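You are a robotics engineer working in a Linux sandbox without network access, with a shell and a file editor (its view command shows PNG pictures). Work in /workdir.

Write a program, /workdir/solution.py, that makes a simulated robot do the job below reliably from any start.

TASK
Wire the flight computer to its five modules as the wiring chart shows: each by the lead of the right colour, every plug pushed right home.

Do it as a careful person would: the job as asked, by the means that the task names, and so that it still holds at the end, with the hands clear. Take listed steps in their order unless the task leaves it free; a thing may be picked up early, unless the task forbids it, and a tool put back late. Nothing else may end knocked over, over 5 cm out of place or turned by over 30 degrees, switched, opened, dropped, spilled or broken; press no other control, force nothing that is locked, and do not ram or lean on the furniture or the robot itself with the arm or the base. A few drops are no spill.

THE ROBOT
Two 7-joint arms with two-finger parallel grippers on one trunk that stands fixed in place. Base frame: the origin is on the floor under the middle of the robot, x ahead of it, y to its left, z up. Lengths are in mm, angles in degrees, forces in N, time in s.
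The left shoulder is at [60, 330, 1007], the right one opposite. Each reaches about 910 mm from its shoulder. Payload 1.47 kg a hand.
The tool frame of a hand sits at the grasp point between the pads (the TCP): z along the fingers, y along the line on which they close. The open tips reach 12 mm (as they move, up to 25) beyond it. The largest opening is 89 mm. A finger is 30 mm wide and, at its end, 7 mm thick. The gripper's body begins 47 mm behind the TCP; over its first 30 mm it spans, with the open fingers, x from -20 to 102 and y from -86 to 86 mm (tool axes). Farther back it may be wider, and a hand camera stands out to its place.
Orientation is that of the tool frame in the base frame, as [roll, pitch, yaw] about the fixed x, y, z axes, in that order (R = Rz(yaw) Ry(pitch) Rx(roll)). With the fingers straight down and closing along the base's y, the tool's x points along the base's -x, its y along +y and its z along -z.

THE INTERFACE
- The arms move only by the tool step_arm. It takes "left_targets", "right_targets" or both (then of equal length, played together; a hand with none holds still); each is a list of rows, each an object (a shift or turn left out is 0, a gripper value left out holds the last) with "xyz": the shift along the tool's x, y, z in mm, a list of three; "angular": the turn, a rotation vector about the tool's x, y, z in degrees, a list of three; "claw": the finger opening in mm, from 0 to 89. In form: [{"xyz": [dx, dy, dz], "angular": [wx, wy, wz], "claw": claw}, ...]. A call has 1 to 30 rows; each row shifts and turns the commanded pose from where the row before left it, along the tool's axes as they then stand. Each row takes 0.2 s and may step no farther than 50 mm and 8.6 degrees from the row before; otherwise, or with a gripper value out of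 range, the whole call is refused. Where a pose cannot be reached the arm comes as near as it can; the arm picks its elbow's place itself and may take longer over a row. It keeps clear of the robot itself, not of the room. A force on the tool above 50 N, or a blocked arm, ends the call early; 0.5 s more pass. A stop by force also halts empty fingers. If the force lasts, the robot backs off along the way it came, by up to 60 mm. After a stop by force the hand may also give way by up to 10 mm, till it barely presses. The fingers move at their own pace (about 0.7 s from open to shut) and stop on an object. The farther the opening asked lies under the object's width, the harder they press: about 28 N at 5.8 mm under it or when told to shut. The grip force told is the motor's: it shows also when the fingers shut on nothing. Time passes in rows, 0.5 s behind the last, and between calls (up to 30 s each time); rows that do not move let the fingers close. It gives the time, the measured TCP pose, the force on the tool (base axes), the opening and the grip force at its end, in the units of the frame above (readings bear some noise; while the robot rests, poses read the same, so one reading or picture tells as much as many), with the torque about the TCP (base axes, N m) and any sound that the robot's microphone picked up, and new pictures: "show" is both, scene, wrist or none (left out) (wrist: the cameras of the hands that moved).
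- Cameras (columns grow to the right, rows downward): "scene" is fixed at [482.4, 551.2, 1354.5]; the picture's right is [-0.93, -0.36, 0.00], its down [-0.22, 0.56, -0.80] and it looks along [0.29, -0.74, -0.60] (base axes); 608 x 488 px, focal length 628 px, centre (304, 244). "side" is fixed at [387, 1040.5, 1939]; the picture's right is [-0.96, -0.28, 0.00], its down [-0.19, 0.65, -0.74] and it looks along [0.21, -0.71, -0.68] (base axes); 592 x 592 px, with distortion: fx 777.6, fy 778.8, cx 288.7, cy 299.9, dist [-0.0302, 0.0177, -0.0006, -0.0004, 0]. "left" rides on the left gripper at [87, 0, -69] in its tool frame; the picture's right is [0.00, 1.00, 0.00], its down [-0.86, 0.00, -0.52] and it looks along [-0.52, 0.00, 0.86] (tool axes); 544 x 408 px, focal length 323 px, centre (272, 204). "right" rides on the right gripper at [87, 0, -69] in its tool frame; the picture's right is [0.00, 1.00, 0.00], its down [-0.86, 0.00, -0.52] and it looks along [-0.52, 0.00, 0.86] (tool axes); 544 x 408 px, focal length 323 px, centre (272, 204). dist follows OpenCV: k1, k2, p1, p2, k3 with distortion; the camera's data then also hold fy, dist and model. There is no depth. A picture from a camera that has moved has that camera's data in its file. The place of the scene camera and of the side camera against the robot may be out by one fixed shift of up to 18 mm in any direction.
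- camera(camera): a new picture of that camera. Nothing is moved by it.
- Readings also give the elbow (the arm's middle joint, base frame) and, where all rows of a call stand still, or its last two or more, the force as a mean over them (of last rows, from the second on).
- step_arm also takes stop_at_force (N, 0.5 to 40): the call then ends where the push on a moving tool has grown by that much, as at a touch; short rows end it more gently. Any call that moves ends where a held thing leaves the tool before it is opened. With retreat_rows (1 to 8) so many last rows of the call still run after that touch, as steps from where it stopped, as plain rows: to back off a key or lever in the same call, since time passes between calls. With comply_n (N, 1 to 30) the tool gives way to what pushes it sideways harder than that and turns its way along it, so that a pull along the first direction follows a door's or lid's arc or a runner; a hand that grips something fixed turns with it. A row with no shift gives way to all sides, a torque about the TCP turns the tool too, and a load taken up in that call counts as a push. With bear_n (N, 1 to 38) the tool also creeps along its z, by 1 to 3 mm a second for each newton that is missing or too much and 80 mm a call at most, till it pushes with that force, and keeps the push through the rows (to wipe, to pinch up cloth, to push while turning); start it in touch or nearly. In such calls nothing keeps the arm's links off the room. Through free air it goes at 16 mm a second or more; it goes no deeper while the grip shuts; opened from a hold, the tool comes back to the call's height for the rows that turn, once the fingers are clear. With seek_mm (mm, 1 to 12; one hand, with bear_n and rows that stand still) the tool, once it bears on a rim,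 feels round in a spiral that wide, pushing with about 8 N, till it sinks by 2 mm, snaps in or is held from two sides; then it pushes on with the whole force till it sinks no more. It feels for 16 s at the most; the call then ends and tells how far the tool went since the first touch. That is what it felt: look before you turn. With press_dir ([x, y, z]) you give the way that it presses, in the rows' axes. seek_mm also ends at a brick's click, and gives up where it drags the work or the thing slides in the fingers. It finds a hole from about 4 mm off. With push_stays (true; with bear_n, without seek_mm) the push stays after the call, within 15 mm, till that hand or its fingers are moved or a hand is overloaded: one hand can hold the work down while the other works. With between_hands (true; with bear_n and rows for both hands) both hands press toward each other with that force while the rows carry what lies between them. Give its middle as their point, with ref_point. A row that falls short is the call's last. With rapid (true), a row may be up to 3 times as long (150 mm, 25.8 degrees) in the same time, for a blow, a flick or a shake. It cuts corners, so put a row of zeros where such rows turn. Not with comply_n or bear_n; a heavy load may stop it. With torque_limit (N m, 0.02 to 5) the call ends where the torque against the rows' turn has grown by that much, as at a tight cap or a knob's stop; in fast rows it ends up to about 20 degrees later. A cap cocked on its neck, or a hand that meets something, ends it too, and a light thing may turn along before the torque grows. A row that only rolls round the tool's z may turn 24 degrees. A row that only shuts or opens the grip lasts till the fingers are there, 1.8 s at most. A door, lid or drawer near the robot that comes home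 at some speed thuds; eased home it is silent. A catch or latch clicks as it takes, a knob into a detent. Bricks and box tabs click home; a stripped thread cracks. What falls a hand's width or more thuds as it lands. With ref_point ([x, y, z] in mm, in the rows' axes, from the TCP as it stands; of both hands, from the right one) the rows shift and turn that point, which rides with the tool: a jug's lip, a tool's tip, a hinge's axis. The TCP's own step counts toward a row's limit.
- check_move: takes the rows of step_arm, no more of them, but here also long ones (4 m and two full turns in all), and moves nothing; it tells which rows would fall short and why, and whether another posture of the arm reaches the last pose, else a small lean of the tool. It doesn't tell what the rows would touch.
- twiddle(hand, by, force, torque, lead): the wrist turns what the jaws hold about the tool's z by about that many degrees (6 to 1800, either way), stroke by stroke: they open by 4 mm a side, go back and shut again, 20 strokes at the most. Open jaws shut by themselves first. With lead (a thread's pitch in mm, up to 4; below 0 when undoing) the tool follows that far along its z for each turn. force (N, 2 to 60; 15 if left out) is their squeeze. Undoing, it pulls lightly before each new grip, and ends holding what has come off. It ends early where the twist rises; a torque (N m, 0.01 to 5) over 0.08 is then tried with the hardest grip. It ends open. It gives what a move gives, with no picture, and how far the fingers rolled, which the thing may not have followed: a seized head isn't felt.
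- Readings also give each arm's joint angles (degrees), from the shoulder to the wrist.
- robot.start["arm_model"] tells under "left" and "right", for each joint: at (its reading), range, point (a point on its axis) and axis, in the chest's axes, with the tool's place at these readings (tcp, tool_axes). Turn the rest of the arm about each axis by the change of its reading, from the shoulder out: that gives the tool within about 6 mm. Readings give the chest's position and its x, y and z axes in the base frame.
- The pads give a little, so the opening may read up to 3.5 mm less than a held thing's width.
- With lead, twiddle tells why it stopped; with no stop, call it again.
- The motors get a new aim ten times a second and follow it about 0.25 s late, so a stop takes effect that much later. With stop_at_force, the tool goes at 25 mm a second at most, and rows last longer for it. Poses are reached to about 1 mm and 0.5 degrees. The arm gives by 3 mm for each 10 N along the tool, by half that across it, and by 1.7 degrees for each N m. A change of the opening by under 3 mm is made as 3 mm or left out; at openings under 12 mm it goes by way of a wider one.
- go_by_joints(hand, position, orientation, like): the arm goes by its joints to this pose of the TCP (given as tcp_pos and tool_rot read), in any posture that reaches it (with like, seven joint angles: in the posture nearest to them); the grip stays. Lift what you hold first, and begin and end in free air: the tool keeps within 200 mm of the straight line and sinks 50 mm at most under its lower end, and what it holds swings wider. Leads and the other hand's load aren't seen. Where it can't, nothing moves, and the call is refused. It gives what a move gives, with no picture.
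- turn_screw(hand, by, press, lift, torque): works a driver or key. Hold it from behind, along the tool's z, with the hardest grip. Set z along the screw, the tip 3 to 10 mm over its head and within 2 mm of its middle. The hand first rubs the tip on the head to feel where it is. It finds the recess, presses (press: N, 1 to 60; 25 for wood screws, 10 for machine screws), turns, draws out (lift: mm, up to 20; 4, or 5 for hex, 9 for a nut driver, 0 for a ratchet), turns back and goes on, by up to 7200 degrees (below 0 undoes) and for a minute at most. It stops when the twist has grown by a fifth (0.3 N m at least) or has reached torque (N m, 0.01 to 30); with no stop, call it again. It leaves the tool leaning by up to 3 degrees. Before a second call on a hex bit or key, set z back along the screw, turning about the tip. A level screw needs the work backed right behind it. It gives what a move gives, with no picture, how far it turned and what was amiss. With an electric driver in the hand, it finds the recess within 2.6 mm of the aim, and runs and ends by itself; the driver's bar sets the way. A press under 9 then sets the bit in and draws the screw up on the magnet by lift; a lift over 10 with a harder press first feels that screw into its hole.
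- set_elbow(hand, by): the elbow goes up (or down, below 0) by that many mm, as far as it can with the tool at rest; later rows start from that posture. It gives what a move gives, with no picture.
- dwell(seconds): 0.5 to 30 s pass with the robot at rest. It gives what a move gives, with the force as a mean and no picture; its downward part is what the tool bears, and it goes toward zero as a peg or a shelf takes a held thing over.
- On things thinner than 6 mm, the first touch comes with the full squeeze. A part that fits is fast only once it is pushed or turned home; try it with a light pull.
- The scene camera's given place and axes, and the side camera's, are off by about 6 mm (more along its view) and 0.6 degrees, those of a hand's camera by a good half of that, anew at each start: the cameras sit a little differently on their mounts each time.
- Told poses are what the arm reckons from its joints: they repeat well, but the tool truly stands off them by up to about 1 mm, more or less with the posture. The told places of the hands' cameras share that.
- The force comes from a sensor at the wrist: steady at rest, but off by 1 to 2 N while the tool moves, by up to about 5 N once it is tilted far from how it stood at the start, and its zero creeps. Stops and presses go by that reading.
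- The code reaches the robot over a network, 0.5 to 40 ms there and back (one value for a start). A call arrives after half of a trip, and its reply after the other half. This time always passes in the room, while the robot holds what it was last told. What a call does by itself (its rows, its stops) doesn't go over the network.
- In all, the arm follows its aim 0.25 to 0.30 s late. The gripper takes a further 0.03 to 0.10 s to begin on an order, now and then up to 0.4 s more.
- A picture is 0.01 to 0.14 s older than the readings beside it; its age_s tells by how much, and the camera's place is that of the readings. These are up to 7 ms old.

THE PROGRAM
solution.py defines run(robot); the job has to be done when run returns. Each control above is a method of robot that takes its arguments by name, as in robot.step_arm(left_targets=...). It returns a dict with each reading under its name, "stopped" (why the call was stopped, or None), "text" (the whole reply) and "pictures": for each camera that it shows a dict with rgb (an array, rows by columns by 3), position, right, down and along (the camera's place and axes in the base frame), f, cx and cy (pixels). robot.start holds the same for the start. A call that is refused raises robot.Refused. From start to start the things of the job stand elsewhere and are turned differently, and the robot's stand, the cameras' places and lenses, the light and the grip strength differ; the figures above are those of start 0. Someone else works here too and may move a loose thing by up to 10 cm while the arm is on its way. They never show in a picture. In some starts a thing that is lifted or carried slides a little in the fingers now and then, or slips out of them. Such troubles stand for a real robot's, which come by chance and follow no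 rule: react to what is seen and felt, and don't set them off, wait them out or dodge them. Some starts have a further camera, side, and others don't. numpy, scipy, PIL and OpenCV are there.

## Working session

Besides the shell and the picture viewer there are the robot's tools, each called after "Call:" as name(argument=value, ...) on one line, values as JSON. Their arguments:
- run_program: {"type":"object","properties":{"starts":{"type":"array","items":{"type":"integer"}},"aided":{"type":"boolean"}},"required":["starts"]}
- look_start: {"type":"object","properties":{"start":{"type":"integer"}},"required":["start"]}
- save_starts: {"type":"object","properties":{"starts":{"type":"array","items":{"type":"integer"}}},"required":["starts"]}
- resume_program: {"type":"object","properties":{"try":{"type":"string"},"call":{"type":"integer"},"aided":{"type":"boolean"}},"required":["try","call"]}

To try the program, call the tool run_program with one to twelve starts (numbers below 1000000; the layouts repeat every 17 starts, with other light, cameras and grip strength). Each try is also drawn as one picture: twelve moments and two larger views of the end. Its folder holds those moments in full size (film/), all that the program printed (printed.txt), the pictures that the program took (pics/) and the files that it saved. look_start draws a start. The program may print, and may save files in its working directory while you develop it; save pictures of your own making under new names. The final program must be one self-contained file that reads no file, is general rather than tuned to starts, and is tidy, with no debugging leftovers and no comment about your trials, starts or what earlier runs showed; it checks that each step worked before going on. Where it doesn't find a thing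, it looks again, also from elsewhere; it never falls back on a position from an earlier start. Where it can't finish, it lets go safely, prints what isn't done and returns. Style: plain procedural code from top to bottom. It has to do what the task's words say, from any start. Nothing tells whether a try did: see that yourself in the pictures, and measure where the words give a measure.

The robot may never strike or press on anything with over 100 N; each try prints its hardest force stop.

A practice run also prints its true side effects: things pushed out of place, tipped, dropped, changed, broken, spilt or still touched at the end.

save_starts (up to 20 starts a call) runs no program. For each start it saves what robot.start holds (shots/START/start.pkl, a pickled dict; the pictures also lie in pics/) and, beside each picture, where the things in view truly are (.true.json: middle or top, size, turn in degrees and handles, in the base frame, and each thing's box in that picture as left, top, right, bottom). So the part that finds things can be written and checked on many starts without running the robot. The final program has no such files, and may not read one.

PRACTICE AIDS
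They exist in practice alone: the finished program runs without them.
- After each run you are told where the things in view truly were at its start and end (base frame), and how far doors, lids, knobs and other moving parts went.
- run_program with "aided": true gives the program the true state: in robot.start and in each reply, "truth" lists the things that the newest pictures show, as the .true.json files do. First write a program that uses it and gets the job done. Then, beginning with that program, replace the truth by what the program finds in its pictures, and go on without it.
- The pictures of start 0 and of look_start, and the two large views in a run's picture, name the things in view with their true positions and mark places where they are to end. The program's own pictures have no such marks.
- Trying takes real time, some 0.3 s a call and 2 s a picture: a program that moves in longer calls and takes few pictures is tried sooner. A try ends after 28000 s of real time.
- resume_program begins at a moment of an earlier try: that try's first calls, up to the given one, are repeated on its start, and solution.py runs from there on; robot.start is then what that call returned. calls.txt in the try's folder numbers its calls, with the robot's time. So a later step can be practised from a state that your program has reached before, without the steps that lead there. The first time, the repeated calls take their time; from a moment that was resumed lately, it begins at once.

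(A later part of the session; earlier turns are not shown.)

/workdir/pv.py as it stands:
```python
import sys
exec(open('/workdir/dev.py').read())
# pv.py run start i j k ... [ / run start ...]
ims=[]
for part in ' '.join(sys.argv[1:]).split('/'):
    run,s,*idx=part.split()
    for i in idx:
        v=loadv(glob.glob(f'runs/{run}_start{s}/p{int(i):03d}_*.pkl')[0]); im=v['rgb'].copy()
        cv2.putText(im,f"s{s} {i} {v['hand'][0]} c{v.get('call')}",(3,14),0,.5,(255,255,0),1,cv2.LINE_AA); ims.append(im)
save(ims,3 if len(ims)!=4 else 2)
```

Call:
run_program(starts=[5], aided=true)

```text
start 5: the program ran to its end; ended at 248 s after 196 calls; force stops 0; side effects: none; picture: runs/019_start5/film.png
truly, at the start (base frame, mm): white lead middle [813.0, 65.0, 743.0]; white plug middle [715.0, 120.0, 745.0], turned -104.0 degrees; white plug middle [702.0, 66.0, 746.0], turned -106.0 degrees; yellow lead middle [809.0, 18.0, 744.0]; yellow plug middle [695.0, 24.0, 746.0], turned -81.0 degrees; yellow plug middle [706.0, -31.0, 746.0], turned -79.0 degrees; green lead middle [801.0, -134.0, 744.0]; green plug middle [702.0, -79.0, 746.0], turned -106.0 degrees; green plug middle [688.0, -133.0, 746.0], turned -103.0 degrees; blue lead middle [820.0, -208.0, 744.0]; blue plug middle [709.0, -233.0, 746.0], turned -65.0 degrees; blue plug middle [733.0, -280.0, 746.0], turned -64.0 degrees; red lead middle [799.0, -446.0, 743.0]; red plug middle [718.0, -369.0, 746.0], turned -119.0 degrees; red plug middle [691.0, -418.0, 746.0], turned -119.0 degrees; red tape gun middle [464.0, 349.0, 769.0], turned 2.0 degrees
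truly, at the end (base frame, mm): white lead middle [788.0, -5.0, 746.0]; white plug middle [722.0, 107.0, 750.0], turned -131.0 degrees; white plug middle [662.0, -74.0, 745.0], turned -76.0 degrees; yellow lead middle [797.0, 3.0, 753.0]; yellow plug middle [714.0, 25.0, 751.0], turned 55.0 degrees; yellow plug middle [738.0, -82.0, 746.0], turned 152.0 degrees; green lead middle [733.0, -197.0, 744.0]; green plug middle [700.0, -97.0, 749.0], turned 8.0 degrees; green plug middle [665.0, -119.0, 746.0], turned 51.0 degrees; blue lead middle [801.0, -188.0, 746.0]; blue plug middle [709.0, -227.0, 751.0], turned -56.0 degrees; blue plug middle [717.0, -137.0, 751.0], turned -130.0 degrees; red lead middle [799.0, -446.0, 743.0]; red plug middle [718.0, -369.0, 746.0], turned -119.0 degrees; red plug middle [691.0, -418.0, 746.0], turned -119.0 degrees; red tape gun middle [464.0, 349.0, 769.0], turned 2.0 degrees
```

```bash
cd /workdir && grep -v "seen\|choice\|relook" runs/019_start5/log.txt | cut -c1-150; python pv.py 019 5 16 23 24 25 38 39 40 53 55
```

```text
   shut 17.2 F [-0.5 -0.3  0. ]
  held at [ 616.9  -27.2 1178.4] [ 19.2   4.5   9.4  92.9  18.1  46.1 -30.1] 17.2
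  t 4.3 [([618.0, -28.0, 1178.0], 48, -141.0), ([668.0, -64.0, 850.0], 5, 44.0)]
  t 5.3 [([618.0, -28.0, 1178.0], 48, -141.0), ([663.0, -72.0, 850.0], 4, 43.0)]
  t 6.3 [([618.0, -28.0, 1178.0], 48, -141.0), ([661.0, -77.0, 850.0], 3, 43.0)]
  t 7.3 [([618.0, -28.0, 1178.0], 48, -141.0), ([660.0, -78.0, 850.0], 2, 43.0)]
  t 9.8 [([618.0, -28.0, 1178.0], 48, -141.0), ([660.0, -78.0, 850.0], 2, 43.0)]
  t 10.8 [([618.0, -28.0, 1178.0], 48, -141.0), ([660.0, -78.0, 850.0], 2, 43.0)]
  t 15.3 [([618.0, -28.0, 1178.0], 48, -141.0), ([660.0, -78.0, 850.0], 2, 43.0)]
  t 16.4 [([618.0, -28.0, 1178.0], 48, -141.0), ([660.0, -78.0, 850.0], 2, 43.0)]
   [ 27.4  17.4   8.7 148.1  29.9 -56.4 -10.3] [([618.0, -28.0, 1178.0], 48, -141.0), ([660.0, -78.0, 850.0], 2, 43.0)]
   [ -14.7   21.5    7.4  113.2   79.8   64.5 -130.3] [([618.0, -28.0, 1178.0], 48, -141.0), ([660.0, -78.0, 850.0], 2, 43.0)]
   shut 12.0 F [-0.2 -0.2  0. ]
  held at [ 616.9 -172.8 1178.4] [ -0.3  -6.4   4.8 102.7  33.3  57.7 -57. ] 12.0
  t 3.9 [([615.0, -176.0, 1177.0], 49, -40.0), ([669.0, -127.0, 846.0], 2, 138.0)]
  t 4.9 [([614.0, -175.0, 1177.0], 49, -40.0), ([669.0, -127.0, 846.0], 2, 138.0)]
  t 5.9 [([614.0, -175.0, 1177.0], 49, -40.0), ([669.0, -127.0, 846.0], 2, 138.0)]
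  t 6.9 [([614.0, -175.0, 1177.0], 49, -40.0), ([669.0, -127.0, 846.0], 2, 138.0)]
  t 9.4 [([614.0, -175.0, 1177.0], 49, -40.0), ([669.0, -127.0, 846.0], 2, 138.0)]
  t 10.5 [([614.0, -175.0, 1177.0], 49, -40.0), ([669.0, -127.0, 846.0], 2, 138.0)]
  t 15.0 [([614.0, -176.0, 1177.0], 49, -40.0), ([669.0, -127.0, 846.0], 2, 138.0)]
  t 16.0 [([614.0, -176.0, 1177.0], 49, -40.0), ([669.0, -127.0, 846.0], 2, 138.0)]
   [ 54.7  36.5   5.6 109.2  66.5 -51.9 -35.7] [([614.0, -176.0, 1177.0], 49, -40.0), ([669.0, -127.0, 846.0], 2, 138.0)]
   [  13.5   23.8    4.   109.6   97.4   47.5 -129.3] [([615.0, -175.0, 1177.0], 49, -40.0), ([669.0, -127.0, 846.0], 2, 138.0)]
   shut 12.0 F [-0.2  0.  -0.5]
  held at [ 616.9  -27.2 1178.4] [ 21.3  -0.6   8.3 107.6  41.4  25.6 -50.4] 12.0
  t 4.1 [([616.0, -26.0, 1176.0], 34, 40.0), ([671.0, -61.0, 863.0], 3, -122.0)]
  t 5.1 [([616.0, -26.0, 1176.0], 34, 40.0), ([668.0, -62.0, 862.0], 3, -123.0)]
  t 6.1 [([616.0, -26.0, 1176.0], 34, 40.0), ([668.0, -62.0, 862.0], 3, -123.0)]
  t 7.1 [([616.0, -26.0, 1176.0], 34, 40.0), ([668.0, -62.0, 862.0], 3, -123.0)]
  t 9.6 [([616.0, -26.0, 1176.0], 34, 40.0), ([668.0, -62.0, 862.0], 3, -123.0)]
  t 10.7 [([616.0, -26.0, 1176.0], 34, 40.0), ([668.0, -62.0, 862.0], 3, -123.0)]
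  t 15.2 [([616.0, -26.0, 1176.0], 34, 40.0), ([668.0, -62.0, 862.0], 3, -123.0)]
  t 16.2 [([616.0, -26.0, 1176.0], 34, 40.0), ([668.0, -62.0, 862.0], 3, -123.0)]
   [ 27.5  17.5   8.6 148.2  30.1 -56.6 -10.2] [([616.0, -25.0, 1176.0], 34, 40.0), ([668.0, -62.0, 862.0], 3, -123.0)]
   [ -15.5   21.6    8.4  113.1   79.5   64.1 -130. ] [([616.0, -26.0, 1176.0], 34, 40.0), ([668.0, -62.0, 862.0], 3, -123.0)]
```

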